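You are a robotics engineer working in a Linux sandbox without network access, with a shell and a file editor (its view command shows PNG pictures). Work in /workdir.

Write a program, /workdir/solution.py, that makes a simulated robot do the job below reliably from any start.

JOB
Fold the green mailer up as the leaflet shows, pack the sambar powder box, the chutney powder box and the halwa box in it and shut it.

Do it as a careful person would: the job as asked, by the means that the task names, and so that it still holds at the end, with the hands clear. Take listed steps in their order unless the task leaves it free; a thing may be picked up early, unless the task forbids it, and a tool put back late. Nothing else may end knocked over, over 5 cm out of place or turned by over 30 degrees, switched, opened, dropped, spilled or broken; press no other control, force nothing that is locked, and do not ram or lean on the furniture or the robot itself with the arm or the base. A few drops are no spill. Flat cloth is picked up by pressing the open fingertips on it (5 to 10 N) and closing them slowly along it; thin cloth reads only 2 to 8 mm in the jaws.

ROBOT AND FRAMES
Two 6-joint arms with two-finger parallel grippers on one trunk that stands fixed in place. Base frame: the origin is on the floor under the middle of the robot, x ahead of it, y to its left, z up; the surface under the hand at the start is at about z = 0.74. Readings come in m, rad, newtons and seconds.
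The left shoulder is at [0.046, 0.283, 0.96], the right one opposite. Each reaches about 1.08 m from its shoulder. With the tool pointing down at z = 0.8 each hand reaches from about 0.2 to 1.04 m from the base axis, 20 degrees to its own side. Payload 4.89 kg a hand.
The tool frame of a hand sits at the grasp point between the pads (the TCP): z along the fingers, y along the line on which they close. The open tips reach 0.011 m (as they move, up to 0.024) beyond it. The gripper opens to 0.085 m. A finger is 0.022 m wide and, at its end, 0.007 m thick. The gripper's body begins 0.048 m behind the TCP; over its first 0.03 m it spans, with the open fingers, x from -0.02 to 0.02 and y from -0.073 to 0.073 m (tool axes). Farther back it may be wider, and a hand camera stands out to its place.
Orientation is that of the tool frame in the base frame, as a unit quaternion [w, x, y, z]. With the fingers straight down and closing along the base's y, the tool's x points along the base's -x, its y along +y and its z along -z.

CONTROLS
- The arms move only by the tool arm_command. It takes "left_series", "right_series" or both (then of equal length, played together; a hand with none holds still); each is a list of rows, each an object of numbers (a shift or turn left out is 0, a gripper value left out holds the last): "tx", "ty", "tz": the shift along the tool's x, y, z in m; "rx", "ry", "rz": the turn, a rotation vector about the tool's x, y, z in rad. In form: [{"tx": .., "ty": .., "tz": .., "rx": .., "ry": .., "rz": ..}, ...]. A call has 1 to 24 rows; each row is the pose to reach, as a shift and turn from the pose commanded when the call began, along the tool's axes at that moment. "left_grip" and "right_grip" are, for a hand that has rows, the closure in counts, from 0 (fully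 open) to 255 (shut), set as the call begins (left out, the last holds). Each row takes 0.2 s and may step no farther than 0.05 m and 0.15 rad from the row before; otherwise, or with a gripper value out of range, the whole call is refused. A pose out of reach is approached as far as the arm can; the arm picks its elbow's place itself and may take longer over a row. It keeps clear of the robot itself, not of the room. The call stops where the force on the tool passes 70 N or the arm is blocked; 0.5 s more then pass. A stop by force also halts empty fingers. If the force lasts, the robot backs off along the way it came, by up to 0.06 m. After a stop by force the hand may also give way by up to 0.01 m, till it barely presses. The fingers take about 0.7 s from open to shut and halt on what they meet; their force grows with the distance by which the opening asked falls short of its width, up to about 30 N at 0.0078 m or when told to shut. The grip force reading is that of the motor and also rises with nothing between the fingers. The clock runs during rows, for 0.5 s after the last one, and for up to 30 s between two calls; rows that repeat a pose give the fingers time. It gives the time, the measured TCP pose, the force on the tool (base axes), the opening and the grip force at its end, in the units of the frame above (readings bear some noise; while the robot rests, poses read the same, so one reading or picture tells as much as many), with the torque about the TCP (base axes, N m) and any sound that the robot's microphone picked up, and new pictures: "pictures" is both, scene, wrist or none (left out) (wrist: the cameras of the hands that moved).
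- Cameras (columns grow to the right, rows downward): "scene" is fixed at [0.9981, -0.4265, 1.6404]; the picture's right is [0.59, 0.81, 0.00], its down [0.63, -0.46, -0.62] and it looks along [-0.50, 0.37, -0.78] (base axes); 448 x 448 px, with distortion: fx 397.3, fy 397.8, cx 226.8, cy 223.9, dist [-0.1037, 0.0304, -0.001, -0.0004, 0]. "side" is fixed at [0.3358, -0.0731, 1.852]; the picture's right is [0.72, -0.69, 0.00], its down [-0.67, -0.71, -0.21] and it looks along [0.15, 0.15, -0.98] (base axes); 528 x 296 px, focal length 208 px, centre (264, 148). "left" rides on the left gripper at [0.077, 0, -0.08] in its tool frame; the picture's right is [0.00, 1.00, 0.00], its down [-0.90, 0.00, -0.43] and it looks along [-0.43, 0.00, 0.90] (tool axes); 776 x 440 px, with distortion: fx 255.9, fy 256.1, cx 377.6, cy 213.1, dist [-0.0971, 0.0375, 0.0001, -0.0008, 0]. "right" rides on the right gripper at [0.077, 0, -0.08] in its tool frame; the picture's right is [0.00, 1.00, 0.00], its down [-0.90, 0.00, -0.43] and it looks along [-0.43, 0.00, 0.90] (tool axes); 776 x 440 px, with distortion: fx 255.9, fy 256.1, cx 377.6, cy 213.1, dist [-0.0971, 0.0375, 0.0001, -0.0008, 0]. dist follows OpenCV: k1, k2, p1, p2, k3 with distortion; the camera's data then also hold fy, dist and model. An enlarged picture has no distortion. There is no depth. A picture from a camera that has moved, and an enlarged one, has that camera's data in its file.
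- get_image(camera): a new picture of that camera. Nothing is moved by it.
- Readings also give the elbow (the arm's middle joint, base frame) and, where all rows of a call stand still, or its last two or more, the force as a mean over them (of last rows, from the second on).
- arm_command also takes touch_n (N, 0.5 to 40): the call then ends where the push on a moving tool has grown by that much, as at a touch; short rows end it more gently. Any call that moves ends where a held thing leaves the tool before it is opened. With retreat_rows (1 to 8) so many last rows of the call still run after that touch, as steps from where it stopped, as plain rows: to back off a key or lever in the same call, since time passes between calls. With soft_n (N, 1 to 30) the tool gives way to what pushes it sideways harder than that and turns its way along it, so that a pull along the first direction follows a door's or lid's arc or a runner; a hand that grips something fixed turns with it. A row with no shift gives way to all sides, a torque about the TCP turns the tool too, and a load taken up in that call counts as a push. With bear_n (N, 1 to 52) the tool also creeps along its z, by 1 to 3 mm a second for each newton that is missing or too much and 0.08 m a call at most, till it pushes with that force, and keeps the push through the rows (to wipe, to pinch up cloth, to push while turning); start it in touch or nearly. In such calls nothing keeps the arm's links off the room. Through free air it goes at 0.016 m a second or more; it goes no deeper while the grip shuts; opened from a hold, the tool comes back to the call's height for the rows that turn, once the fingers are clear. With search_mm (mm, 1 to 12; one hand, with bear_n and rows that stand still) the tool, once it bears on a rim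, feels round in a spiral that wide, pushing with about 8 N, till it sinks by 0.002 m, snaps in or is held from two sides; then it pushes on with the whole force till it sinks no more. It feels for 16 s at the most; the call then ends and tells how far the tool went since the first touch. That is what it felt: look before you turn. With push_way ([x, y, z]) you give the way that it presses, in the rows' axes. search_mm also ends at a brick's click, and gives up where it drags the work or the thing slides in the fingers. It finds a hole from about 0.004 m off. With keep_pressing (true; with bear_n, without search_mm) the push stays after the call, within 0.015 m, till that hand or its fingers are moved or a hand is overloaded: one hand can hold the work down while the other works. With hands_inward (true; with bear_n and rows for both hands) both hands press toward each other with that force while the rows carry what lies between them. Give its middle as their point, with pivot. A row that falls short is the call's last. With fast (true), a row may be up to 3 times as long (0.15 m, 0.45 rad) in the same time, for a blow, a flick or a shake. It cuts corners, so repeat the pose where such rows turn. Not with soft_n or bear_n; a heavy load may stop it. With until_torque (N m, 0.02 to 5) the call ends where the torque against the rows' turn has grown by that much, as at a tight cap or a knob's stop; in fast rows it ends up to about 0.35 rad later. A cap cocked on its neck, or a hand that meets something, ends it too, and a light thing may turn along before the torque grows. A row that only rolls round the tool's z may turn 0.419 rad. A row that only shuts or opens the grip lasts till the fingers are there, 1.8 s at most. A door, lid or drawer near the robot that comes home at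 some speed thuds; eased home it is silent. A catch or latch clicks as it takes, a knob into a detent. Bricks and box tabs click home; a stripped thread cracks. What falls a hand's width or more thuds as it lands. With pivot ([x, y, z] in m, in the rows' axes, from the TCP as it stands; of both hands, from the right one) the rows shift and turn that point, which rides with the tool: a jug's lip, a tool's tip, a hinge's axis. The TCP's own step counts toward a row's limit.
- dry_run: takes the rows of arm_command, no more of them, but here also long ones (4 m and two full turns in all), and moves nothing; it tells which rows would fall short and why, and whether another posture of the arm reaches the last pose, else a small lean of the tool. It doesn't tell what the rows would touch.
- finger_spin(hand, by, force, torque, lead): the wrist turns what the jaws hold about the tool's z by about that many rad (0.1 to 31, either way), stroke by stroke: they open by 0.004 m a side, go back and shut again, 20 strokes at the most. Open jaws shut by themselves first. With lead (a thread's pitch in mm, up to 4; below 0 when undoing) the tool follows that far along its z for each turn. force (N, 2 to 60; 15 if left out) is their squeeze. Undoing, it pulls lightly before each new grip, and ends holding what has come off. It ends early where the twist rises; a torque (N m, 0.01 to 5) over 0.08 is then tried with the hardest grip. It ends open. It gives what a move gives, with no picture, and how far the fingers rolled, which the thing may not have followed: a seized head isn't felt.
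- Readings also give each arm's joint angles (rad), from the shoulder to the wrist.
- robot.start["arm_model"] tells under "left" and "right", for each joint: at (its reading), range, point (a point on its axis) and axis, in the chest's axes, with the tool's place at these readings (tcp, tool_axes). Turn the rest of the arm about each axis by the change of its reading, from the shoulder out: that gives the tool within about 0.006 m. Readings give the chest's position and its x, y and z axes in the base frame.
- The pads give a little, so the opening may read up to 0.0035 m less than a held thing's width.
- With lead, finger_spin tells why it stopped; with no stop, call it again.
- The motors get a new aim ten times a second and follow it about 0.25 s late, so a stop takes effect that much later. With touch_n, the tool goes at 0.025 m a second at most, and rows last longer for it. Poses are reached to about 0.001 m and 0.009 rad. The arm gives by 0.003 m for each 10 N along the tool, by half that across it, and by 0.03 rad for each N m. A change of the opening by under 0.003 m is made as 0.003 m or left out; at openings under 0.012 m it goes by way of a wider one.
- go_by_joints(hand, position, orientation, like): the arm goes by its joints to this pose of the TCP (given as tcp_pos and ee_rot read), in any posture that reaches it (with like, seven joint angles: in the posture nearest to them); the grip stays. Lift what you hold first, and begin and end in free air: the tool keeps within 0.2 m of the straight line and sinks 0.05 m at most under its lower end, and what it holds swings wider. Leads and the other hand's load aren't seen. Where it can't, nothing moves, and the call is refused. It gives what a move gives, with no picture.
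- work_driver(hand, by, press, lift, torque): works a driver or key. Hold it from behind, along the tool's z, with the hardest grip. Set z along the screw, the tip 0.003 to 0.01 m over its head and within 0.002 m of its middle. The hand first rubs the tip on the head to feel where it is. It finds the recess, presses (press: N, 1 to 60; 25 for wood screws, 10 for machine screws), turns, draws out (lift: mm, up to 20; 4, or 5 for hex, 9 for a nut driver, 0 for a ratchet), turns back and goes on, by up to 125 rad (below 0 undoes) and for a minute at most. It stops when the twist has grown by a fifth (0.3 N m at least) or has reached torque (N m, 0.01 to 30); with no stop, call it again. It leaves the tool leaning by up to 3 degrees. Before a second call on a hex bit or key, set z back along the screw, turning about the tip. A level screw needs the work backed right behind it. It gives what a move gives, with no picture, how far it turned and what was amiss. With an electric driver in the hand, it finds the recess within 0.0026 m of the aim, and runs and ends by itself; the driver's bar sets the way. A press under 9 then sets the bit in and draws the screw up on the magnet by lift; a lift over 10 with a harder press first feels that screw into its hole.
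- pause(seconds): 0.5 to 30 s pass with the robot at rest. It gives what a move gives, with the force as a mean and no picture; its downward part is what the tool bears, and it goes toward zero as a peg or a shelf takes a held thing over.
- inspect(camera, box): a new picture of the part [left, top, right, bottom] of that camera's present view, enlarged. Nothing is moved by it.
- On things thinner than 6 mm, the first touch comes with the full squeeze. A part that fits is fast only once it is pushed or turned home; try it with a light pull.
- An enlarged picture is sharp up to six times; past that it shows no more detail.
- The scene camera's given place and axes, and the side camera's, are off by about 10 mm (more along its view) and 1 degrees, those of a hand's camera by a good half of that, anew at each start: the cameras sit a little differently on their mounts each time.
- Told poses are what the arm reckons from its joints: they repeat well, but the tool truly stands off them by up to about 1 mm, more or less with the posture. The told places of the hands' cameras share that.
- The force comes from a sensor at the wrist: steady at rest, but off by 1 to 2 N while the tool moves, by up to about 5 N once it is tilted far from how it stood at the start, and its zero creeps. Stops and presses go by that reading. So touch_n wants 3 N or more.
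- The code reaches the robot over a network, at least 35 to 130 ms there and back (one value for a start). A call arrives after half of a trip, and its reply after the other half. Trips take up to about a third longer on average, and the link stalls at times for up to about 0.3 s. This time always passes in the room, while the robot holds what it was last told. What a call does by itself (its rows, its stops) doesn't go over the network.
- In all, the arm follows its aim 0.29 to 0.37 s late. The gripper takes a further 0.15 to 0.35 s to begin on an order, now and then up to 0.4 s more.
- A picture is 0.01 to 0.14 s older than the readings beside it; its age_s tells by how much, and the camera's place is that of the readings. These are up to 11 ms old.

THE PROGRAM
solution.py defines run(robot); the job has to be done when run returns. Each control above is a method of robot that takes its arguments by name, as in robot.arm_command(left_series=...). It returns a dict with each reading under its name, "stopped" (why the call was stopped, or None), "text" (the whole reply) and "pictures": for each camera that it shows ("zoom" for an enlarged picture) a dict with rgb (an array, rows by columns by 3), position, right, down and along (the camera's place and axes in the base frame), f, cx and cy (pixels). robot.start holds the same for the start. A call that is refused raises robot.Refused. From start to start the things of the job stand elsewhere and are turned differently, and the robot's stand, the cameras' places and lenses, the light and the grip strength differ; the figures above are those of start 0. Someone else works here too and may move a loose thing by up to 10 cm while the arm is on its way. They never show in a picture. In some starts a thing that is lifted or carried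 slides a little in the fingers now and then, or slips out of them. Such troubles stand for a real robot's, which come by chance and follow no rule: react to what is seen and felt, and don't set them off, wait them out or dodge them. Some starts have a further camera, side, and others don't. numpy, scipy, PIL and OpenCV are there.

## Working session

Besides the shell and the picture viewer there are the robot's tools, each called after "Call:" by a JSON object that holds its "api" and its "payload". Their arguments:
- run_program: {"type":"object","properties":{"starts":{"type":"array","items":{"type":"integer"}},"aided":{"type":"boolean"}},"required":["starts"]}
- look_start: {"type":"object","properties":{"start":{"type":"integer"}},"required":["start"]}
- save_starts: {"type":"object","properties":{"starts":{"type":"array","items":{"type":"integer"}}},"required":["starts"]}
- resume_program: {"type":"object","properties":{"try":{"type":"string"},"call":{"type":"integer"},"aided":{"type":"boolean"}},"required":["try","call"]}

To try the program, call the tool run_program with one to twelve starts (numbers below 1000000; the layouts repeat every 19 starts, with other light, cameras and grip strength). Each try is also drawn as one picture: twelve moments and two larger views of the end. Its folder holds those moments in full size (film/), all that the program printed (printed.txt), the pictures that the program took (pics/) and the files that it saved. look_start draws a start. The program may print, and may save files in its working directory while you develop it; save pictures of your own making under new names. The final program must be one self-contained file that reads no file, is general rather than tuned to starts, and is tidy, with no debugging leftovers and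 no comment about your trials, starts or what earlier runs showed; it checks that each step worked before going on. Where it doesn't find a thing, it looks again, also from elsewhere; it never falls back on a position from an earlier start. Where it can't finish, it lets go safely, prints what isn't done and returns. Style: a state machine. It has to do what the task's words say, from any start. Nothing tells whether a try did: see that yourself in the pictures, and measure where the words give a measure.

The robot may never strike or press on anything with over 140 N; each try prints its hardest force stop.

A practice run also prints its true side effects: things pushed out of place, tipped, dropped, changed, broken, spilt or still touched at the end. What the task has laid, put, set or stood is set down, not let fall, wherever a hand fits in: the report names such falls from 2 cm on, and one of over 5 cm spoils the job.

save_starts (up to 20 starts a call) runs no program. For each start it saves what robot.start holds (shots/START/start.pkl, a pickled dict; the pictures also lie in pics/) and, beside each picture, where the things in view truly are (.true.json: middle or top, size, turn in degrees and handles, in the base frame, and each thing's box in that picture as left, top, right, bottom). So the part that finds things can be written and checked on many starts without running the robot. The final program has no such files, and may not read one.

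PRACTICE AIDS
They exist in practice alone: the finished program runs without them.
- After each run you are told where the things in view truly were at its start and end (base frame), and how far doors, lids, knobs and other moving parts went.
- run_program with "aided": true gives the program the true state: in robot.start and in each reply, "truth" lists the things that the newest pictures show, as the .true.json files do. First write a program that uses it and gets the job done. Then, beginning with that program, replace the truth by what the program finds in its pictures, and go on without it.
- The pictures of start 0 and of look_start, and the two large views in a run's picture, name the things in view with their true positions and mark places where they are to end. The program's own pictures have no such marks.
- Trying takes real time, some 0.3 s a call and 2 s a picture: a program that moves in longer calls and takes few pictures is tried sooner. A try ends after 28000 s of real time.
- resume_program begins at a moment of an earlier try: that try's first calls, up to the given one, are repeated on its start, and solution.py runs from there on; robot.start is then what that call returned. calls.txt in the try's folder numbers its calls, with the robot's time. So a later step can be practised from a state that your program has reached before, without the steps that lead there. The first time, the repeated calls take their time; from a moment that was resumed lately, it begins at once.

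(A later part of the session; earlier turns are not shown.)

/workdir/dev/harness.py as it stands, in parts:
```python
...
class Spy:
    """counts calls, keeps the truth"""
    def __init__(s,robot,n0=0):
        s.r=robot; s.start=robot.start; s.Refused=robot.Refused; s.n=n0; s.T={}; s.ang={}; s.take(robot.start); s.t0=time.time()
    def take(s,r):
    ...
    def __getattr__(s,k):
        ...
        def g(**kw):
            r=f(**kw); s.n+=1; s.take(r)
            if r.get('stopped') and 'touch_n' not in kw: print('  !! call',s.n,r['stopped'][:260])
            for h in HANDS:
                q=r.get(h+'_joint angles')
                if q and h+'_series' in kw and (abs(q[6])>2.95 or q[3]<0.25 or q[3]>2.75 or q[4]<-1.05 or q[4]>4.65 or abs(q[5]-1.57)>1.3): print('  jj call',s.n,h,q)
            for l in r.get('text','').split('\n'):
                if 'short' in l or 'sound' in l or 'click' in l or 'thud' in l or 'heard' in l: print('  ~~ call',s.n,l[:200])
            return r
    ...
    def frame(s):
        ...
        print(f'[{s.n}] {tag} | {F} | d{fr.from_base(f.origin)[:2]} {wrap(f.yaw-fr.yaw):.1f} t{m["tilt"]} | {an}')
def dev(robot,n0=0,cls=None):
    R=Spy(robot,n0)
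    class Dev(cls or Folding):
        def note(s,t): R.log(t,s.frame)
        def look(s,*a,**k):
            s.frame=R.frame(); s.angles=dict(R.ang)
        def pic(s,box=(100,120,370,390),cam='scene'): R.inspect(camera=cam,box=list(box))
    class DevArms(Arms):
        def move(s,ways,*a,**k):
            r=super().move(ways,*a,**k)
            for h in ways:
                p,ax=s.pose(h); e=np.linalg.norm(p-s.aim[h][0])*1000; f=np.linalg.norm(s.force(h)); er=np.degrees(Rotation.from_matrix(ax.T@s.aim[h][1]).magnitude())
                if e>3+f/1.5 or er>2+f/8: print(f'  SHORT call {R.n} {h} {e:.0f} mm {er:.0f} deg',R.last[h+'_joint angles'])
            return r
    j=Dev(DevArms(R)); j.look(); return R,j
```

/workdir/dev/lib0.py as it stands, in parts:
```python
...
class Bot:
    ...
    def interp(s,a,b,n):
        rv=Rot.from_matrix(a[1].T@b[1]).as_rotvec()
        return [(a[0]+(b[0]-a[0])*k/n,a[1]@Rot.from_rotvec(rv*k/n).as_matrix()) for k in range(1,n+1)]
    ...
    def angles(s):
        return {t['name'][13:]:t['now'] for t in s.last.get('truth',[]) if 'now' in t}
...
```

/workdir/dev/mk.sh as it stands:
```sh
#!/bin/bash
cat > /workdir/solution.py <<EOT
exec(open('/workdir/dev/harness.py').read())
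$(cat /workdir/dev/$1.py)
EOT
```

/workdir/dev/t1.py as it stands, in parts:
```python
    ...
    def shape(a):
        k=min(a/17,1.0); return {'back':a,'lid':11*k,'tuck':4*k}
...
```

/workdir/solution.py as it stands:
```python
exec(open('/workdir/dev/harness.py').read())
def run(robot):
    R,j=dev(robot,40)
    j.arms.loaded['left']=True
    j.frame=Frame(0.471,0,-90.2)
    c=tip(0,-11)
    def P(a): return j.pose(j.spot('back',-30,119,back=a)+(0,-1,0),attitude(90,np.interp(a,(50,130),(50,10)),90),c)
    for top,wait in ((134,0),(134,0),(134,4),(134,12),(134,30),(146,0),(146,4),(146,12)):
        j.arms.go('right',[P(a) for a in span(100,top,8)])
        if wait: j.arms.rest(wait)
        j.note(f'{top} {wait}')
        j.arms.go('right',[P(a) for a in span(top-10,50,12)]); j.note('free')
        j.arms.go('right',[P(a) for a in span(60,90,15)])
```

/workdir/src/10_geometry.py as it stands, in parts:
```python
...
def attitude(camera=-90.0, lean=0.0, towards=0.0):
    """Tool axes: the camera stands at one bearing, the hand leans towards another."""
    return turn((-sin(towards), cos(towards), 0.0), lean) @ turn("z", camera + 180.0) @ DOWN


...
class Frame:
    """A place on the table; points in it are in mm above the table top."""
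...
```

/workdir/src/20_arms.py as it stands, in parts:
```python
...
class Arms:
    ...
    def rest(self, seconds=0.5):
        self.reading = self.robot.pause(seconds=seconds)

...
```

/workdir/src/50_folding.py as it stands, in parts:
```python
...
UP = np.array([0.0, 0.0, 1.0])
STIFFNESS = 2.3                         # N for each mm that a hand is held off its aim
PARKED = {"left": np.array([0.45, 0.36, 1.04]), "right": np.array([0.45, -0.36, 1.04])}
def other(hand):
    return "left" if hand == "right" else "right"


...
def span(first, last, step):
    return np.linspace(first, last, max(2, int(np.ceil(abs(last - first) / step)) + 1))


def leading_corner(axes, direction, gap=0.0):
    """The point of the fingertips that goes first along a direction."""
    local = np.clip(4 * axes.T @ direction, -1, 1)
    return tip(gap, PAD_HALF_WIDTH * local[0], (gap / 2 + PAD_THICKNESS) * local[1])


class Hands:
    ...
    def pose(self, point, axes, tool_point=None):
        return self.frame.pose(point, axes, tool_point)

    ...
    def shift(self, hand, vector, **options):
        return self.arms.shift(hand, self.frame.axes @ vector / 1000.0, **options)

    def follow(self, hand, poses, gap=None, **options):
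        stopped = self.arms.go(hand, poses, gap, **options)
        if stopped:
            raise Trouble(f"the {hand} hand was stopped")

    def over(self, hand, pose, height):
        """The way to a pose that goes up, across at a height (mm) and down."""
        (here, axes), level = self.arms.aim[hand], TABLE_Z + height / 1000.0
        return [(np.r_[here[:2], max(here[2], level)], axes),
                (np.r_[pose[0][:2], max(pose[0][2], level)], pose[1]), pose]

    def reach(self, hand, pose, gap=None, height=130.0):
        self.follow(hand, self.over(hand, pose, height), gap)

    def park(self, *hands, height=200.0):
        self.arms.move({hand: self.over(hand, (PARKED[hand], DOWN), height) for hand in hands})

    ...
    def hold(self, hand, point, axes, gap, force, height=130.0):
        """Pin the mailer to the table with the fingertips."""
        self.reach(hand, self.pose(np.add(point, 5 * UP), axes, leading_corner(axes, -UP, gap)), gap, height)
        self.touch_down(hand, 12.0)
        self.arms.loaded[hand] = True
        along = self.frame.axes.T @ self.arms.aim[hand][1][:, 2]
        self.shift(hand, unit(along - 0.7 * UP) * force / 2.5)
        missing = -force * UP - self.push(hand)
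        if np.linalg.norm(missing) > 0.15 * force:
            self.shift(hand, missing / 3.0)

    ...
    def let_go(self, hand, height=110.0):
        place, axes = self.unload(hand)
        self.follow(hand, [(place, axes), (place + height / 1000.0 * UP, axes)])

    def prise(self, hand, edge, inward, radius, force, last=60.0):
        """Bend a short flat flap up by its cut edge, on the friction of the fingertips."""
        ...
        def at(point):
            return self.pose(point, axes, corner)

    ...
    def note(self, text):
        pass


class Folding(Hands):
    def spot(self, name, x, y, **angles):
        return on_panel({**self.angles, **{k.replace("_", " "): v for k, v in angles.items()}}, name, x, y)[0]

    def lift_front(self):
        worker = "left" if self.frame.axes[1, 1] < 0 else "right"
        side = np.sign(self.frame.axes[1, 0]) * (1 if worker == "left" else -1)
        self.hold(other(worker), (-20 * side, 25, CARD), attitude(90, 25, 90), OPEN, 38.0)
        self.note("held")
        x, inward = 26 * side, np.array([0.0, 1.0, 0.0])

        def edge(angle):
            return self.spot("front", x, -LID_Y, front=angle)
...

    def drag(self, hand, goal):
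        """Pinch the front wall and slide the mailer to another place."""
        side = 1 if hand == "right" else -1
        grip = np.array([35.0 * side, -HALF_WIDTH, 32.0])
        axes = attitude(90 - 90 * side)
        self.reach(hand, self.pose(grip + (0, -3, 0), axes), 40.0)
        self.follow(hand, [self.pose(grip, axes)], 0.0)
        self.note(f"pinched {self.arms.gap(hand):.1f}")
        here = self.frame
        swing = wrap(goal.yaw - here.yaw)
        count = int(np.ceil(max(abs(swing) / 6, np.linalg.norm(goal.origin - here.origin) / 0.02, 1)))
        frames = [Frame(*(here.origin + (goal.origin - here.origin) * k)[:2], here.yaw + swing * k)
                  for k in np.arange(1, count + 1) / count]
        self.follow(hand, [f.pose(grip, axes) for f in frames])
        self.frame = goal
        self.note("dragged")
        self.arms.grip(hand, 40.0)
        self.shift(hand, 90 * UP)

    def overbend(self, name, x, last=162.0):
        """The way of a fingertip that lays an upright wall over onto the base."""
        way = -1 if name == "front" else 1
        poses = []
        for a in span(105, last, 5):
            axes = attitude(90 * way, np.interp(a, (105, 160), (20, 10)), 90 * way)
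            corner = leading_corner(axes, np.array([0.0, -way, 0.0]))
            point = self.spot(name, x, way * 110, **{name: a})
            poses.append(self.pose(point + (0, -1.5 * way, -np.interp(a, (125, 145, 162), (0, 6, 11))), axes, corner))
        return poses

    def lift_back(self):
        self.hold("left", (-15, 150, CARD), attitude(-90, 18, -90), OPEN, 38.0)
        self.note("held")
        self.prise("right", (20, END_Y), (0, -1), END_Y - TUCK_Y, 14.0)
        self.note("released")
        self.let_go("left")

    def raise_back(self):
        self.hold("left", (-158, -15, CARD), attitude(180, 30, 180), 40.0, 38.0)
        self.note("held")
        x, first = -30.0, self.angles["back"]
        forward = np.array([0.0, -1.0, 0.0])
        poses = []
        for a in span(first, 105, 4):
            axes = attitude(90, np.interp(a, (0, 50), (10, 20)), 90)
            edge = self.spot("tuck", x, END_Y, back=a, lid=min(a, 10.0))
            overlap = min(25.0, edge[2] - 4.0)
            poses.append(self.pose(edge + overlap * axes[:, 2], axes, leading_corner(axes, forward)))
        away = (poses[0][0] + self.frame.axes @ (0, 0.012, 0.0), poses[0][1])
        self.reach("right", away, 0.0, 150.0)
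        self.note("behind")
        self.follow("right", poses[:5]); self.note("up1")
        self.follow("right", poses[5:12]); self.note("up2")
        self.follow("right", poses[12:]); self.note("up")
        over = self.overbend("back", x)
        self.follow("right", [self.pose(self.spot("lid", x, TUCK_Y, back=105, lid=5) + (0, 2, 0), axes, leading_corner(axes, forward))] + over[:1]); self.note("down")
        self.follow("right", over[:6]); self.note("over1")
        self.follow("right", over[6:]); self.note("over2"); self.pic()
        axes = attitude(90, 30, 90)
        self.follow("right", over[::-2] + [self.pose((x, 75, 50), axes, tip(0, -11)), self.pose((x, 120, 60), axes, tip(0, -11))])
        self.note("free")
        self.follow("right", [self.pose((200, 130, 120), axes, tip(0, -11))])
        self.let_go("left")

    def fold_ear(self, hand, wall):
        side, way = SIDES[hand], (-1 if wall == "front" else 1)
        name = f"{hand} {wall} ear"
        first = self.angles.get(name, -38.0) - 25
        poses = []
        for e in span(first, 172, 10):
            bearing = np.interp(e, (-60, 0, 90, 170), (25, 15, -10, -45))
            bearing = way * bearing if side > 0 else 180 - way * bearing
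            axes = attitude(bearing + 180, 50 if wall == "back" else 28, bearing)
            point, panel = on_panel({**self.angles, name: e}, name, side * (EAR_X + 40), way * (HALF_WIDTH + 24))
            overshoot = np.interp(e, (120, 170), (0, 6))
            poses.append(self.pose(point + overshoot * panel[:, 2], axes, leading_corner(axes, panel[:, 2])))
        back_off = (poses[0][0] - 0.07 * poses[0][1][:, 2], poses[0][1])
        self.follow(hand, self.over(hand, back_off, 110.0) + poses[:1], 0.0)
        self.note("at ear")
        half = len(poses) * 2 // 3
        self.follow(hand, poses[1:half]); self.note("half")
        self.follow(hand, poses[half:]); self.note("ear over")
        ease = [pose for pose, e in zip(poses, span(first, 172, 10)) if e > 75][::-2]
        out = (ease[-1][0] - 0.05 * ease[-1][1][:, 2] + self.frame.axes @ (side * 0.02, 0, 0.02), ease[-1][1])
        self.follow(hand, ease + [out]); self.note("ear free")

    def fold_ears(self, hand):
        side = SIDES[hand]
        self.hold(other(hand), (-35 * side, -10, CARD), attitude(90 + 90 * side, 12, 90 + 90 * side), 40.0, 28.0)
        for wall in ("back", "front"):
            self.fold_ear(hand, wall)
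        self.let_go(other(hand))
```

Call:
{"api": "resume_program", "payload": {"try": "runs/016_start9", "call": 40, "aided": true}}

```text
start 9: the program ran to its end; ended at 213 s after 29 calls; force stops 0; side effects: parcel back is still touched; parcel left side is still touched; picture: runs/018_start9/film.png
truly, at the start (base frame, m): green mailer middle [0.572, 0.027, 0.741], turned -99.0 degrees; sambar powder box middle [0.634, 0.425, 0.75], turned 13.0 degrees; green mailer inside top [0.576, 0.027, 0.743], turned -99.0 degrees; chutney powder box middle [0.406, 0.319, 0.75], turned -33.0 degrees; halwa box middle [0.499, -0.309, 0.75], turned -58.0 degrees; green mailer right outer wall middle [0.55, -0.111, 0.741], turned to -0.0 degrees (shut 90.0, open 0.0); green mailer left inner wall middle [0.605, 0.234, 0.741], turned to 0.0 degrees (shut 90.0, open 0.0); green mailer right wall top middle [0.545, -0.145, 0.741], turned to 0.0 degrees (shut 90.0, open 0.0); green mailer right inner wall middle [0.539, -0.179, 0.741], turned to 0.0 degrees (shut 90.0, open 0.0); green mailer right front ear middle [0.462, -0.089, 0.741], turned to -0.0 degrees (shut 90.0, open 0.0); green mailer right back ear middle [0.641, -0.117, 0.741], turned to 0.0 degrees (shut 90.0, open 0.0); green mailer left wall top middle [0.6, 0.2, 0.741], turned to 0.0 degrees (shut 90.0, open 0.0); green mailer front wall middle [0.482, 0.042, 0.741], turned to 0.0 degrees (shut 90.0, open 0.0); green mailer back wall middle [0.663, 0.013, 0.741], turned to -0.0 degrees (shut 90.0, open 0.0); green mailer left outer wall middle [0.594, 0.165, 0.741], turned to -0.0 degrees (shut 90.0, open 0.0); green mailer left front ear middle [0.503, 0.172, 0.741],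 turned to -0.0 degrees (shut 90.0, open 0.0)
truly, at the end (base frame, m): green mailer middle [0.47, -0.001, 0.742], turned -91.0 degrees; sambar powder box middle [0.634, 0.425, 0.75], turned 13.0 degrees; green mailer inside top [0.474, -0.001, 0.743], turned -91.0 degrees; chutney powder box middle [0.406, 0.319, 0.75], turned -33.0 degrees; halwa box middle [0.499, -0.309, 0.75], turned -58.0 degrees; green mailer left wall top middle [0.471, 0.174, 0.741], turned to 1.7 degrees (shut 90.0, open 0.0); green mailer left outer wall middle [0.471, 0.139, 0.741], turned to -0.2 degrees (shut 90.0, open 0.0); green mailer left inner wall middle [0.472, 0.208, 0.742], turned to -0.0 degrees (shut 90.0, open 0.0); green mailer back wall middle [0.53, -0.002, 0.773], turned to 89.8 degrees (shut 90.0, open 0.0); green mailer lid middle [0.524, -0.002, 0.863], turned to 5.9 degrees (shut 90.0, open 0.0); green mailer left front ear middle [0.391, 0.126, 0.77], turned to -38.2 degrees (shut 90.0, open 0.0); green mailer left back ear middle [0.532, 0.13, 0.772], turned to -0.6 degrees (shut 90.0, open 0.0); green mailer left lid wing middle [0.525, 0.119, 0.864], turned to 0.4 degrees (shut 90.0, open 0.0); green mailer tuck flap middle [0.504, -0.001, 0.945], turned to 26.1 degrees (shut 90.0, open 0.0); green mailer front wall middle [0.406, 0.0, 0.773], turned to 84.5 degrees (shut 90.0, open 0.0); green mailer right lid wing middle [0.523, -0.122, 0.864], turned to 0.3 degrees (shut 90.0, open 0.0)
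truly, parts that move: green mailer right outer wall turns from 90 (shut) to 0 (open) degrees: -0 at the start, -0 to -0 on the way, -0 at the end; green mailer left inner wall turns from 90 (shut) to 0 (open) degrees: 0 at the start, 0 to 0 on the way, -0 at the end; green mailer right wall top turns from 90 (shut) to 0 (open) degrees: 0 at the start, 0 to 0 on the way, 0 at the end; green mailer right inner wall turns from 90 (shut) to 0 (open) degrees: 0 at the start, 0 to 0 on the way, 0 at the end; green mailer right front ear turns from 90 (shut) to 0 (open) degrees: -0 at the start, -0 to -0 on the way, -0 at the end; green mailer right back ear turns from 90 (shut) to 0 (open) degrees: 0 at the start, -14 to 0 on the way, -0.6 at the end; green mailer left wall top turns from 90 (shut) to 0 (open) degrees: 0 at the start, 0 to 1.7 on the way, 1.7 at the end; green mailer front wall turns from 90 (shut) to 0 (open) degrees: 0 at the start, 0 to 84.6 on the way, 84.5 at the end
[41] 134 0 | L[-2.6 -1.5 39. ] R[-0.   3.3  0.8] | d[ 0.1 -0.4] 0.1 t0 | back=134 front=85 LFE=-38 LT=2 lid=6 tuck=26
[42] free | L[-1.9 -1.3 37.8] R[ 0.2 -0.1  0. ] | d[ 0.  -0.4] 0.1 t0 | back=62 front=85 LFE=-38 LT=2 lid=6 tuck=26
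[44] 134 0 | L[-2.2 -1.1 38.2] R[0.3 2.6 1.7] | d[ 0.1 -0.3] 0.1 t0 | back=132 front=85 LFE=-38 LT=2 lid=6 tuck=26
[45] free | L[-2.1 -2.1 38.9] R[0.5 0.  0.7] | d[ 0.2 -0.5] 0.0 t0 | back=66 front=85 LFE=-38 LT=2 lid=6 tuck=26
[48] 134 4 | L[-1.8 -1.4 38.2] R[-0.8  1.4  1.9] | d[ 0.3 -0.5] 0.0 t0 | back=133 front=85 LFE=-38 LT=2 lid=6 tuck=26
[49] free | L[-1.7 -1.8 38.7] R[0.5 0.1 0.5] | d[ 0.4 -0.7] -0.0 t0 | back=75 front=85 LFE=-38 LT=2 lid=6 tuck=26
[52] 134 12 | L[-1.7 -1.1 38.3] R[-0.6  1.6  2. ] | d[ 0.6 -0.7] -0.1 t0 | back=133 front=85 LFE=-38 LT=2 lid=6 tuck=26
[53] free | L[-1.1 -2.2 39. ] R[0.4 0.2 0.1] | d[ 0.6 -0.6] 0.0 t0 | back=77 front=85 LFE=-38 LT=2 lid=6 tuck=26
[56] 134 30 | L[-1.  -1.3 38.3] R[-0.3  0.8  2.4] | d[ 0.8 -0.8] -0.1 t0 | back=133 front=85 LFE=-38 LT=2 lid=6 tuck=26
[57] free | L[-1.  -1.2 37.1] R[ 0.2 -0.1  0. ] | d[ 0.8 -0.9] -0.1 t0 | back=77 front=85 LFE=-38 LT=2 lid=6 tuck=26
[59] 146 0 | L[-0.8 -1.6 38.3] R[0.1 7.5 8.6] | d[ 0.8 -0.9] -0.1 t0 | back=139 front=85 LBE=-5 LFE=-38 LT=2 lid=6 tuck=26
[60] free | L[-1.  -1.9 38.3] R[0.5 0.  0.5] | d[ 0.8 -0.8] -0.1 t0 | back=78 front=85 LBE=-1 LFE=-38 LT=2 lid=6 tuck=26
[63] 146 4 | L[-0.8 -1.3 38.1] R[-0.4  4.3  5. ] | d[ 0.9 -1. ] -0.2 t0 | back=142 front=85 LBE=-13 LFE=-38 LT=2 lid=6 RBE=-13 tuck=26
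[64] free | L[-1.  -1.6 37.9] R[-0.4 -0.   0.5] | d[ 0.8 -1.1] -0.2 t0 | back=83 front=84 LBE=-1 LFE=-38 LT=2 lid=6 RBE=-1 tuck=26
[67] 146 12 | L[-0.7 -1.5 38.3] R[-0.7  4.   5.2] | d[ 0.9 -1.3] -0.3 t0 | back=143 front=84 LBE=-14 LFE=-38 LT=2 lid=6 RBE=-14 tuck=26
[68] free | L[-0.9 -1.6 38.1] R[ 0.1 -0.3  0.1] | d[ 1.  -1.3] -0.4 t0 | back=85 front=84 LFE=-38 LT=2 lid=6 tuck=26
```

```bash
cd /workdir
python - <<'EOF'
s=open('src/50_folding.py').read()
i=s.index('    def lift_front(self'); j=s.index('    def drag(self')
s=s[:i]+'''    def swing(self, hand, wall, x, end, shape):
        """Bring a fingertip under the raised end of a wall and push the wall upright."""
        way = -1 if wall == "front" else 1
        poses = []
        for angle in span(self.angles[wall], 100, 5):
            axes = attitude(90 * way, np.interp(angle, (0, 50), (10, 18)), 90 * way)
            edge = self.spot(end[0], x, end[1], **shape(angle))
            overlap = min(np.interp(angle, (30, 100), (25, 18)), edge[2] - 4.0)
            poses.append(self.pose(edge + overlap * axes[:, 2], axes, tip(0, -PAD_HALF_WIDTH)))
        outside = (poses[0][0] + self.frame.axes @ (0, 0.012 * way, 0), poses[0][1])
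        self.follow(hand, self.over(hand, outside, 70.0) + poses, 0.0)
        self.note("swung")

    def overbend(self, hand, wall, x, last=149.0):
        """Lay an upright wall far over and keep it there, so that it springs back to upright."""
        way = -1 if wall == "front" else 1

        def behind(angle):
            axes = attitude(90 * way, np.interp(angle, (60, 100, 140), (35, 18, 10)), 90 * way)
            point = self.spot(wall, x, way * (LID_Y - 7), **{wall: angle})
            return self.pose(point - (0, way, 0), axes, tip(0, -PAD_HALF_WIDTH))

        self.follow(hand, [behind(angle) for angle in span(102, last, 7)])
        self.arms.loaded[hand] = True
        self.arms.rest(DWELL)
        self.note("overbent")
        place, axes = behind(70)
        self.follow(hand, [behind(angle) for angle in span(last - 10, 70, 14)]
                    + [(place + self.frame.axes @ (0, 0.025 * way, 0.02), axes)])
        self.arms.loaded[hand] = False
        self.note("sprung")

    def lift_front(self):
        worker = "left" if self.frame.axes[1, 1] < 0 else "right"
        side = np.sign(self.frame.axes[1, 0]) * (1 if worker == "left" else -1)
        self.hold(other(worker), (-20 * side, 25, CARD), attitude(90, 22, 90), OPEN, 38.0)
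        self.note("held")
        self.prise(worker, (26 * side, -LID_Y), (0, 1), HEIGHT, 15.0)
        self.angles["front"] = 25.0
        self.swing(worker, "front", 26 * side, ("front", -LID_Y), lambda angle: {"front": angle})
        self.overbend(worker, "front", 26 * side)
        self.shift(worker, 70 * UP)
        self.let_go(other(worker))
        return worker

'''+s[j:]
i=s.index('    def overbend(self, name'); j=s.index('    def lift_back(self')
s=s[:i]+s[j:]
i=s.index('    def raise_back(self'); j=s.index('    def fold_ear(self')
s=s[:i]+'''    def raise_back(self):
        self.hold("left", (-158, -15, CARD), attitude(180, 30, 180), 40.0, 30.0)
        self.note("held")
        self.swing("right", "back", -30.0, ("tuck", END_Y), lambda angle: {"back": angle, "lid": min(angle, 10.0)})
        axes = attitude(90, 18, 90)
        self.follow("right", [self.pose(self.spot("lid", -30, TUCK_Y, back=100, lid=8) + (0, 2, 0), axes, tip(0, -PAD_HALF_WIDTH))])
        self.overbend("right", "back", -30.0)
        self.follow("right", [self.pose((230, 130, 110), attitude(0, 20, 0))])
        self.let_go("left")

'''+s[j:]
s=s.replace("STIFFNESS = 2.3 ","DWELL = 6.0                             # s for which a fold is kept, so that it takes its set\nSTIFFNESS = 2.3 ")
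s=s.replace('self.angles.get(name, -38.0) - 25','self.angles.get(name, 0.0) - 25').replace('span(first, 172, 10)','span(first, 152, 10)')
s=s.replace('np.interp(e, (120, 170), (0, 6))','np.interp(e, (110, 150), (0, 5))').replace('(-60, 0, 90, 170), (25, 15, -10, -45)','(-60, 0, 90, 150), (25, 15, -10, -40)')
s=s.replace('self.follow(hand, poses[half:]); self.note("ear over")','self.follow(hand, poses[half:]); self.arms.rest(DWELL); self.note("ear over")')
s=s.replace("self.prise(\"right\", (20, END_Y), (0, -1), END_Y - TUCK_Y, 14.0)","self.prise(\"right\", (20, END_Y), (0, -1), END_Y - TUCK_Y, 14.0, 55.0)")
open('src/50_folding.py','w').write(s)
s=open('dev/harness.py').read()
s=s.replace("    R=Spy(robot,n0)\n    class Dev","    R=Spy(robot,n0); R.ang={**(ang or {}),**R.ang}\n    class Dev").replace("def dev(robot,n0=0,cls=None):","def dev(robot,n0=0,ang=None,cls=None):")
s=s.replace("            if r.get('stopped') and 'touch_n' not in kw:","            if r.get('stopped') and 'touch_n' not in kw and not ('left the tool' in r['stopped'] and s.quiet):").replace("s.t0=time.time()","s.t0=time.time(); s.quiet=True")
open('dev/harness.py','w').write(s)
EOF
cat > dev/t2.py <<'EOF'
def run(robot):
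    R,j=dev(robot)
    w=j.lift_front(); j.note('front done')
    j.park(other(w)); j.look()
    j.drag(w,Frame(0.47,0.0,-90)); j.park(w); j.note('drag done'); j.look()
    j.lift_back(); j.look()
    j.raise_back(); j.note('BACK DONE'); j.look()
    j.fold_ears('right'); j.note('EARS R'); j.pic()
    print(time.time()-R.t0)
EOF
dev/mk.sh t2
```

```text
(no output)
```

Call:
{"api": "run_program", "payload": {"starts": [9], "aided": true}}

```text
start 9: the program crashed; ended at 14 s after 6 calls; force stops 1, the hardest at 70 N; side effects: parcel is still touched; picture: runs/019_start9/film.png
truly, at the start (base frame, m): green mailer middle [0.572, 0.027, 0.741], turned -99.0 degrees; sambar powder box middle [0.634, 0.425, 0.75], turned 13.0 degrees; green mailer inside top [0.576, 0.027, 0.743], turned -99.0 degrees; chutney powder box middle [0.406, 0.319, 0.75], turned -33.0 degrees; halwa box middle [0.499, -0.309, 0.75], turned -58.0 degrees; green mailer right outer wall middle [0.55, -0.111, 0.741], turned to -0.0 degrees (shut 90.0, open 0.0); green mailer left inner wall middle [0.605, 0.234, 0.741], turned to 0.0 degrees (shut 90.0, open 0.0); green mailer right wall top middle [0.545, -0.145, 0.741], turned to 0.0 degrees (shut 90.0, open 0.0); green mailer right inner wall middle [0.539, -0.179, 0.741], turned to 0.0 degrees (shut 90.0, open 0.0); green mailer right front ear middle [0.462, -0.089, 0.741], turned to -0.0 degrees (shut 90.0, open 0.0); green mailer right back ear middle [0.641, -0.117, 0.741], turned to 0.0 degrees (shut 90.0, open 0.0); green mailer left wall top middle [0.6, 0.2, 0.741], turned to 0.0 degrees (shut 90.0, open 0.0); green mailer front wall middle [0.482, 0.042, 0.741], turned to 0.0 degrees (shut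 90.0, open 0.0); green mailer back wall middle [0.663, 0.013, 0.741], turned to -0.0 degrees (shut 90.0, open 0.0); green mailer left outer wall middle [0.594, 0.165, 0.741], turned to -0.0 degrees (shut 90.0, open 0.0); green mailer left front ear middle [0.503, 0.172, 0.741], turned to -0.0 degrees (shut 90.0, open 0.0)
truly, at the end (base frame, m): green mailer middle [0.572, 0.027, 0.741], turned -99.0 degrees; sambar powder box middle [0.634, 0.425, 0.75], turned 13.0 degrees; green mailer inside top [0.576, 0.027, 0.743], turned -99.0 degrees; chutney powder box middle [0.406, 0.319, 0.75], turned -33.0 degrees; halwa box middle [0.499, -0.309, 0.75], turned -58.0 degrees; green mailer front wall middle [0.482, 0.042, 0.742], turned to 0.0 degrees (shut 90.0, open 0.0); green mailer back wall middle [0.663, 0.013, 0.741], turned to 0.0 degrees (shut 90.0, open 0.0); green mailer left front ear middle [0.503, 0.172, 0.742], turned to 0.0 degrees (shut 90.0, open 0.0); green mailer right outer wall middle [0.55, -0.111, 0.742], turned to 0.0 degrees (shut 90.0, open 0.0); green mailer right back ear middle [0.641, -0.117, 0.742], turned to 0.0 degrees (shut 90.0, open 0.0); green mailer right wall top middle [0.545, -0.145, 0.742], turned to -0.0 degrees (shut 90.0, open 0.0); green mailer right front ear middle [0.462, -0.089, 0.742], turned to 0.0 degrees (shut 90.0, open 0.0); green mailer left outer wall middle [0.594, 0.165, 0.742], turned to 0.0 degrees (shut 90.0, open 0.0); green mailer lid middle [0.752, -0.002, 0.742], turned to -0.0 degrees (shut 90.0, open 0.0); green mailer left back ear middle [0.683, 0.143, 0.742], turned to 0.0 degrees (shut 90.0, open 0.0); green mailer right inner wall middle [0.539, -0.179, 0.742], turned to -0.0 degrees (shut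 90.0, open 0.0)
truly, parts that move: green mailer right outer wall turns from 90 (shut) to 0 (open) degrees: -0 at the start, -0 to -0 on the way, 0 at the end; green mailer left inner wall turns from 90 (shut) to 0 (open) degrees: 0 at the start, 0 to 0 on the way, 0 at the end; green mailer right wall top turns from 90 (shut) to 0 (open) degrees: 0 at the start, 0 to 0 on the way, -0 at the end; green mailer right inner wall turns from 90 (shut) to 0 (open) degrees: 0 at the start, 0 to 0 on the way, -0 at the end; green mailer right front ear turns from 90 (shut) to 0 (open) degrees: -0 at the start, -0 to -0 on the way, 0 at the end; green mailer right back ear turns from 90 (shut) to 0 (open) degrees: 0 at the start, 0 to 0 on the way, 0 at the end; green mailer left wall top turns from 90 (shut) to 0 (open) degrees: 0 at the start, 0 to 0 on the way, 0 at the end; green mailer front wall turns from 90 (shut) to 0 (open) degrees: 0 at the start, 0 to 0 on the way, 0 at the end
[5] held | L[ 0.4 -0.7  0.1] R[-0.1  0.1 36.7] | d[0.1 0. ] -0.0 t0 | 
  !! call 6 stopped in row 13 (left hand): the force on the tool passed its limit at 70 N (the readings are from after the stop); the commanded pose is now the measured one
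Traceback (most recent call last):
  File "solution.py", line 4, in run
    w=j.lift_front(); j.note('front done')
  File "/workdir/src/50_folding.py", line 166, in lift_front
    self.prise(worker, (26 * side, -LID_Y), (0, 1), HEIGHT, 15.0)
    ~~~~~~~~~~^^^^^^^^^^^^^^^^^^^^^^^^^^^^^^^^^^^^^^^^^^^^^^^^^^^
  File "/workdir/src/50_folding.py", line 101, in prise
    self.follow(hand, self.over(hand, at(outside + 8 * UP), 90.0) + [at(outside - 2.5 * UP)], 0.0)
    ~~~~~~~~~~~^^^^^^^^^^^^^^^^^^^^^^^^^^^^^^^^^^^^^^^^^^^^^^^^^^^^^^^^^^^^^^^^^^^^^^^^^^^^^^^^^^^
  File "/workdir/src/50_folding.py", line 52, in follow
    raise Trouble(f"the {hand} hand was stopped")
<run_path>.Trouble: the left hand was stopped
```

```bash
cd /workdir; python - <<'EOF'
from PIL import Image
im=Image.open('runs/019_start9/film.png'); im.crop((0,400,1280,1000)).save('/tmp/a.png')
EOF
ls runs/019_start9 runs/019_start9/film
```

```text
runs/019_start9:
calls.txt
film
film.png
pics
printed.txt
solution.py

runs/019_start9/film:
00_0s.png
01_0s.png
02_6s.png
03_6s.png
04_6s.png
05_6s.png
06_11s.png
07_11s.png
08_11s.png
09_11s.png
10_14s.png
11_14s.png
```

View /tmp/a.png

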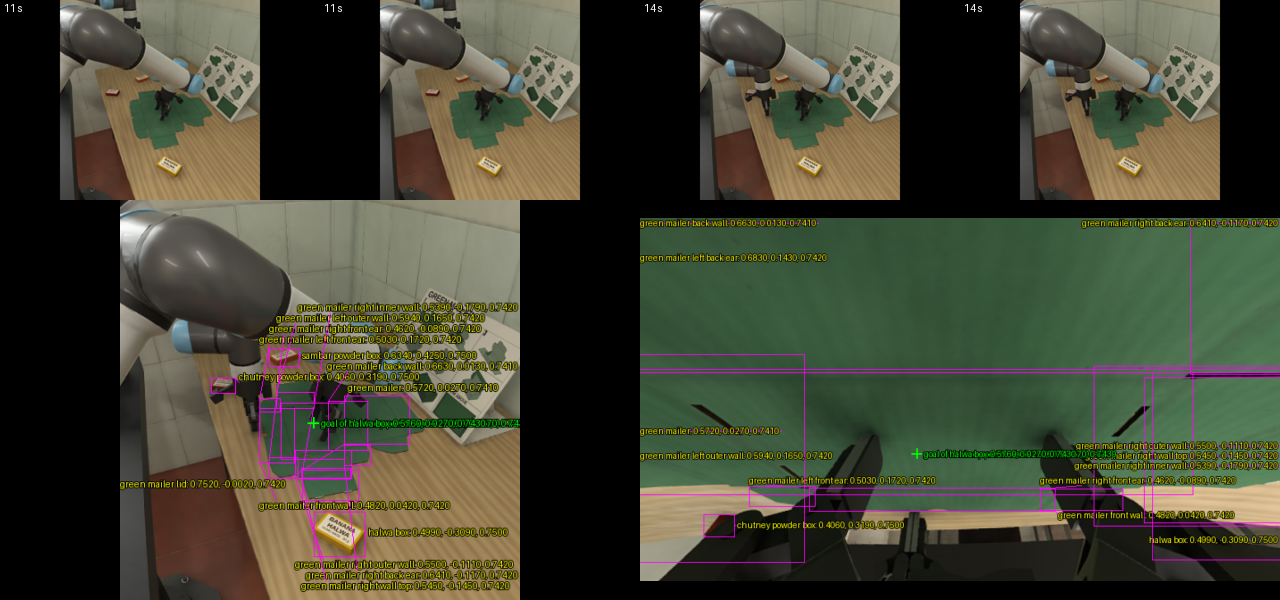

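```bash
cd /workdir
python - <<'EOF'
s=open('src/50_folding.py').read()
s=s.replace('''        self.follow(hand, self.over(hand, at(outside + 8 * UP), 90.0) + [at(outside - 2.5 * UP)], 0.0)
''','''        self.follow(hand, self.over(hand, at(outside + 15 * UP), 90.0)
                    + [at(outside + z * UP) for z in (8, 5, 3.5, 2, 0.5, -1, -2.5)], 0.0)
''')
s=s.replace('''        self.reach(hand, self.pose(np.add(point, 5 * UP), axes, leading_corner(axes, -UP, gap)), gap, height)
''','''        above = [self.pose(np.add(point, z * UP), axes, leading_corner(axes, -UP, gap)) for z in (20, 9, 5)]
        self.follow(hand, self.over(hand, above[0], height) + above[1:], gap)
''')
s=s.replace('''        self.follow(hand, self.over(hand, outside, 70.0) + poses, 0.0)
''','''        above = [(outside[0] + z * UP, outside[1]) for z in (0.018, 0.008, 0.003, 0.0)]
        self.follow(hand, self.over(hand, above[0], 70.0) + above[1:] + poses, 0.0)
''')
open('src/50_folding.py','w').write(s)
EOF
cat >> dev/harness.py <<'EOF'
def guarded(f):
    def run(robot):
        try: f(robot)
        except Trouble as e:
            import traceback; print('TROUBLE',e,[f'{x.name}:{x.lineno}' for x in traceback.extract_tb(e.__traceback__)][2:])
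    return run
EOF
sed -i 's/^def run(robot):/@guarded\ndef run(robot):/' dev/t2.py; dev/mk.sh t2
```

```text
(no output)
```

Call:
{"api": "run_program", "payload": {"starts": [9], "aided": true}}

```text
start 9: the program ran to its end; ended at 170 s after 64 calls; force stops 0; side effects: none; picture: runs/020_start9/film.png
truly, at the start (base frame, m): green mailer middle [0.572, 0.027, 0.741], turned -99.0 degrees; sambar powder box middle [0.634, 0.425, 0.75], turned 13.0 degrees; green mailer inside top [0.576, 0.027, 0.743], turned -99.0 degrees; chutney powder box middle [0.406, 0.319, 0.75], turned -33.0 degrees; halwa box middle [0.499, -0.309, 0.75], turned -58.0 degrees; green mailer right outer wall middle [0.55, -0.111, 0.741], turned to -0.0 degrees (shut 90.0, open 0.0); green mailer left inner wall middle [0.605, 0.234, 0.741], turned to 0.0 degrees (shut 90.0, open 0.0); green mailer right wall top middle [0.545, -0.145, 0.741], turned to 0.0 degrees (shut 90.0, open 0.0); green mailer right inner wall middle [0.539, -0.179, 0.741], turned to 0.0 degrees (shut 90.0, open 0.0); green mailer right front ear middle [0.462, -0.089, 0.741], turned to -0.0 degrees (shut 90.0, open 0.0); green mailer right back ear middle [0.641, -0.117, 0.741], turned to 0.0 degrees (shut 90.0, open 0.0); green mailer left wall top middle [0.6, 0.2, 0.741], turned to 0.0 degrees (shut 90.0, open 0.0); green mailer front wall middle [0.482, 0.042, 0.741], turned to 0.0 degrees (shut 90.0, open 0.0); green mailer back wall middle [0.663, 0.013, 0.741], turned to -0.0 degrees (shut 90.0, open 0.0); green mailer left outer wall middle [0.594, 0.165, 0.741], turned to -0.0 degrees (shut 90.0, open 0.0); green mailer left front ear middle [0.503, 0.172, 0.741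], turned to -0.0 degrees (shut 90.0, open 0.0)
truly, at the end (base frame, m): green mailer middle [0.469, 0.001, 0.741], turned -91.0 degrees; sambar powder box middle [0.634, 0.425, 0.75], turned 13.0 degrees; green mailer inside top [0.473, 0.001, 0.743], turned -91.0 degrees; chutney powder box middle [0.406, 0.319, 0.75], turned -33.0 degrees; halwa box middle [0.499, -0.309, 0.75], turned -58.0 degrees; green mailer right front ear middle [0.428, -0.104, 0.776], turned to 89.8 degrees (shut 90.0, open 0.0); green mailer lid middle [0.553, 0.0, 0.861], turned to 4.6 degrees (shut 90.0, open 0.0); green mailer right wall top middle [0.467, -0.174, 0.742], turned to -0.0 degrees (shut 90.0, open 0.0); green mailer right back ear middle [0.509, -0.109, 0.777], turned to 80.5 degrees (shut 90.0, open 0.0); green mailer right lid wing middle [0.551, -0.121, 0.862], turned to 0.3 degrees (shut 90.0, open 0.0); green mailer right outer wall middle [0.467, -0.139, 0.742], turned to 0.0 degrees (shut 90.0, open 0.0); green mailer right inner wall middle [0.466, -0.208, 0.742], turned to -0.0 degrees (shut 90.0, open 0.0); green mailer tuck flap middle [0.554, 0.0, 0.946], turned to 24.1 degrees (shut 90.0, open 0.0); green mailer front wall middle [0.403, 0.002, 0.772], turned to 79.4 degrees (shut 90.0, open 0.0); green mailer left lid wing middle [0.555, 0.12, 0.862], turned to 0.4 degrees (shut 90.0, open 0.0); green mailer back wall middle [0.537, 0.0, 0.772], turned to 76.7 degrees (shut 90.0, open 0.0)
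truly, parts that move: green mailer right outer wall turns from 90 (shut) to 0 (open) degrees: -0 at the start, -0 to -0 on the way, 0 at the end; green mailer left inner wall turns from 90 (shut) to 0 (open) degrees: 0 at the start, 0 to 0 on the way, -0 at the end; green mailer right wall top turns from 90 (shut) to 0 (open) degrees: 0 at the start, 0 to 0 on the way, -0 at the end; green mailer right inner wall turns from 90 (shut) to 0 (open) degrees: 0 at the start, 0 to 0 on the way, -0 at the end; green mailer right front ear turns from 90 (shut) to 0 (open) degrees: -0 at the start, -23.3 to 152.6 on the way, 89.8 at the end; green mailer right back ear turns from 90 (shut) to 0 (open) degrees: 0 at the start, -21.7 to 153.5 on the way, 80.5 at the end; green mailer left wall top turns from 90 (shut) to 0 (open) degrees: 0 at the start, 0 to 1.3 on the way, 1.2 at the end; green mailer front wall turns from 90 (shut) to 0 (open) degrees: 0 at the start, 0 to 144.8 on the way, 79.4 at the end
| L[-2.  -1.4 -1.6] R[-0.2  0.1 -0.4] | d[-0.1  1.7] -0.5 t0 | front=85 LFE=-10 RFE=-10
[19] pinched 2.8 | L[ 0.1 -0.2  0.7] R[-0.5  0.   0.3] | d[0.1 0.5] -0.0 t0 | front=90 LFE=-10 RFE=-10
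[20] dragged | L[0.  0.2 1.2] R[-0.3  0.3  0.3] | d[-0.6 -0.2] -0.3 t0 | front=90 LFE=-10 RFE=-10
[23] drag done | L[ 0.3 -0.7 -0.1] R[-0.6  0.2  0.1] | d[-0.  -0.4] -0.2 t0 | LFE=-10 RFE=-10
[27] held | L[-0.5 -1.1 31.8] R[-0.2  0.3  0.1] | d[0.3 1.6] -0.1 t0 | front=85
[30] edge found -0.3 felt 16.5 lead 5.3 level -0.9 | L[-1.9 -3.9 32.3] R[-0.5 16.5 -0.2] | d[-0.8  0.2] -0.4 t0 | front=85 tuck=1
[31] prised | L[-1.7 -3.9 32.1] R[ 0.6 10.8  7.8] | d[-0.9  0.2] -0.5 t0 | front=85 tuck=55
[32] released | L[-1.8 -3.7 31.8] R[-0.2 -0.1  0.4] | d[-0.8  0.2] -0.4 t0 | front=85 tuck=24
[37] held | L[ 0.1  0.8 29.8] R[-0.1  0.3  0.5] | d[0.  0.1] 0.0 t0 | front=85 LFE=-10 LT=1 tuck=24
[39] swung | L[-1.  -0.6 30. ] R[-0.4  0.9  0.6] | d[ 0.2 -0.3] -0.1 t0 | back=100 front=85 LFE=-10 LT=1 lid=14 tuck=31
[42] overbent | L[-0.7 -1.  30. ] R[-0.   4.8  7.1] | d[ 0.2 -0.7] -0.3 t0 | back=146 front=85 LBE=-22 LFE=-10 LT=1 lid=5 RBE=-22 tuck=24
[43] sprung | L[-0.7 -1.3 30. ] R[ 0.3  0.1 -0.2] | d[ 0.2 -0.6] -0.3 t0 | back=84 front=85 LBE=-8 LFE=-10 LT=1 lid=5 tuck=24
[46] BACK DONE | L[ 0.  -0.1  1.5] R[-0.7  0.9  0.4] | d[-0.2 -0.3] -0.0 t0 | LBE=-8 LFE=-9 LT=1 lid=5 RBE=-8 tuck=24
[52] at ear | L[-0.4 -2.6 28.6] R[-0.8  1.  -0.1] | d[ 0.1 -0.2] -0.2 t0 | back=83 front=83 LBE=-8 LFE=-9 lid=5 RBE=-8
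[53] half | L[-1.3 -2.5 28.3] R[ 0.1  1.8 -0.3] | d[ 0.1 -0.3] -0.2 t0 | back=85 front=83 LBE=-8 LFE=-9 RBE=83 RFE=-9
[55] ear over | L[-0.7 -2.3 28.2] R[-0.6  0.2  0.3] | d[ 0.2 -0. ] -0.2 t0 | back=77 front=83 LBE=-8 LFE=-9 lid=5 RBE=154 RFE=-9
[56] ear free | L[-1.6 -2.4 28.3] R[-1.   1.4 -0.4] | d[ 0.1 -0.1] -0.2 t0 | back=76 front=83 LBE=-8 LFE=-9 RBE=91 RFE=-9
[57] at ear | L[-0.1 -1.1 27.8] R[-1.2  0.8  0.3] | d[ 0.1 -0.1] -0.2 t0 | back=76 front=82 LBE=-8 LFE=-9 lid=5 RBE=91 RFE=-9
[58] half | L[-0.6 -0.8 27.6] R[ 0.7  0.6 -0.1] | d[ 0.1 -0.2] -0.2 t0 | back=76 front=83 LBE=-8 LFE=-9 RBE=91 RFE=82
[60] ear over | L[-0.9 -0.8 27.7] R[-0.1  1.2  0.8] | d[ 0.2 -0.1] -0.2 t0 | back=77 front=79 LBE=-8 LFE=-9 lid=5 RBE=91 RFE=152
[61] ear free | L[-1.6 -0.5 27.4] R[-1.   0.7  0.4] | d[ 0.2 -0.1] -0.2 t0 | back=77 front=79 LBE=-8 LFE=-9 RBE=80 RFE=90
[63] EARS R | L[0.3 0.1 0.1] R[-1.2  0.5  0.4] | d[ 0.1 -0. ] -0.2 t0 | back=77 front=79 lid=5 RBE=80 RFE=90 tuck=24
198.73859858512878
```

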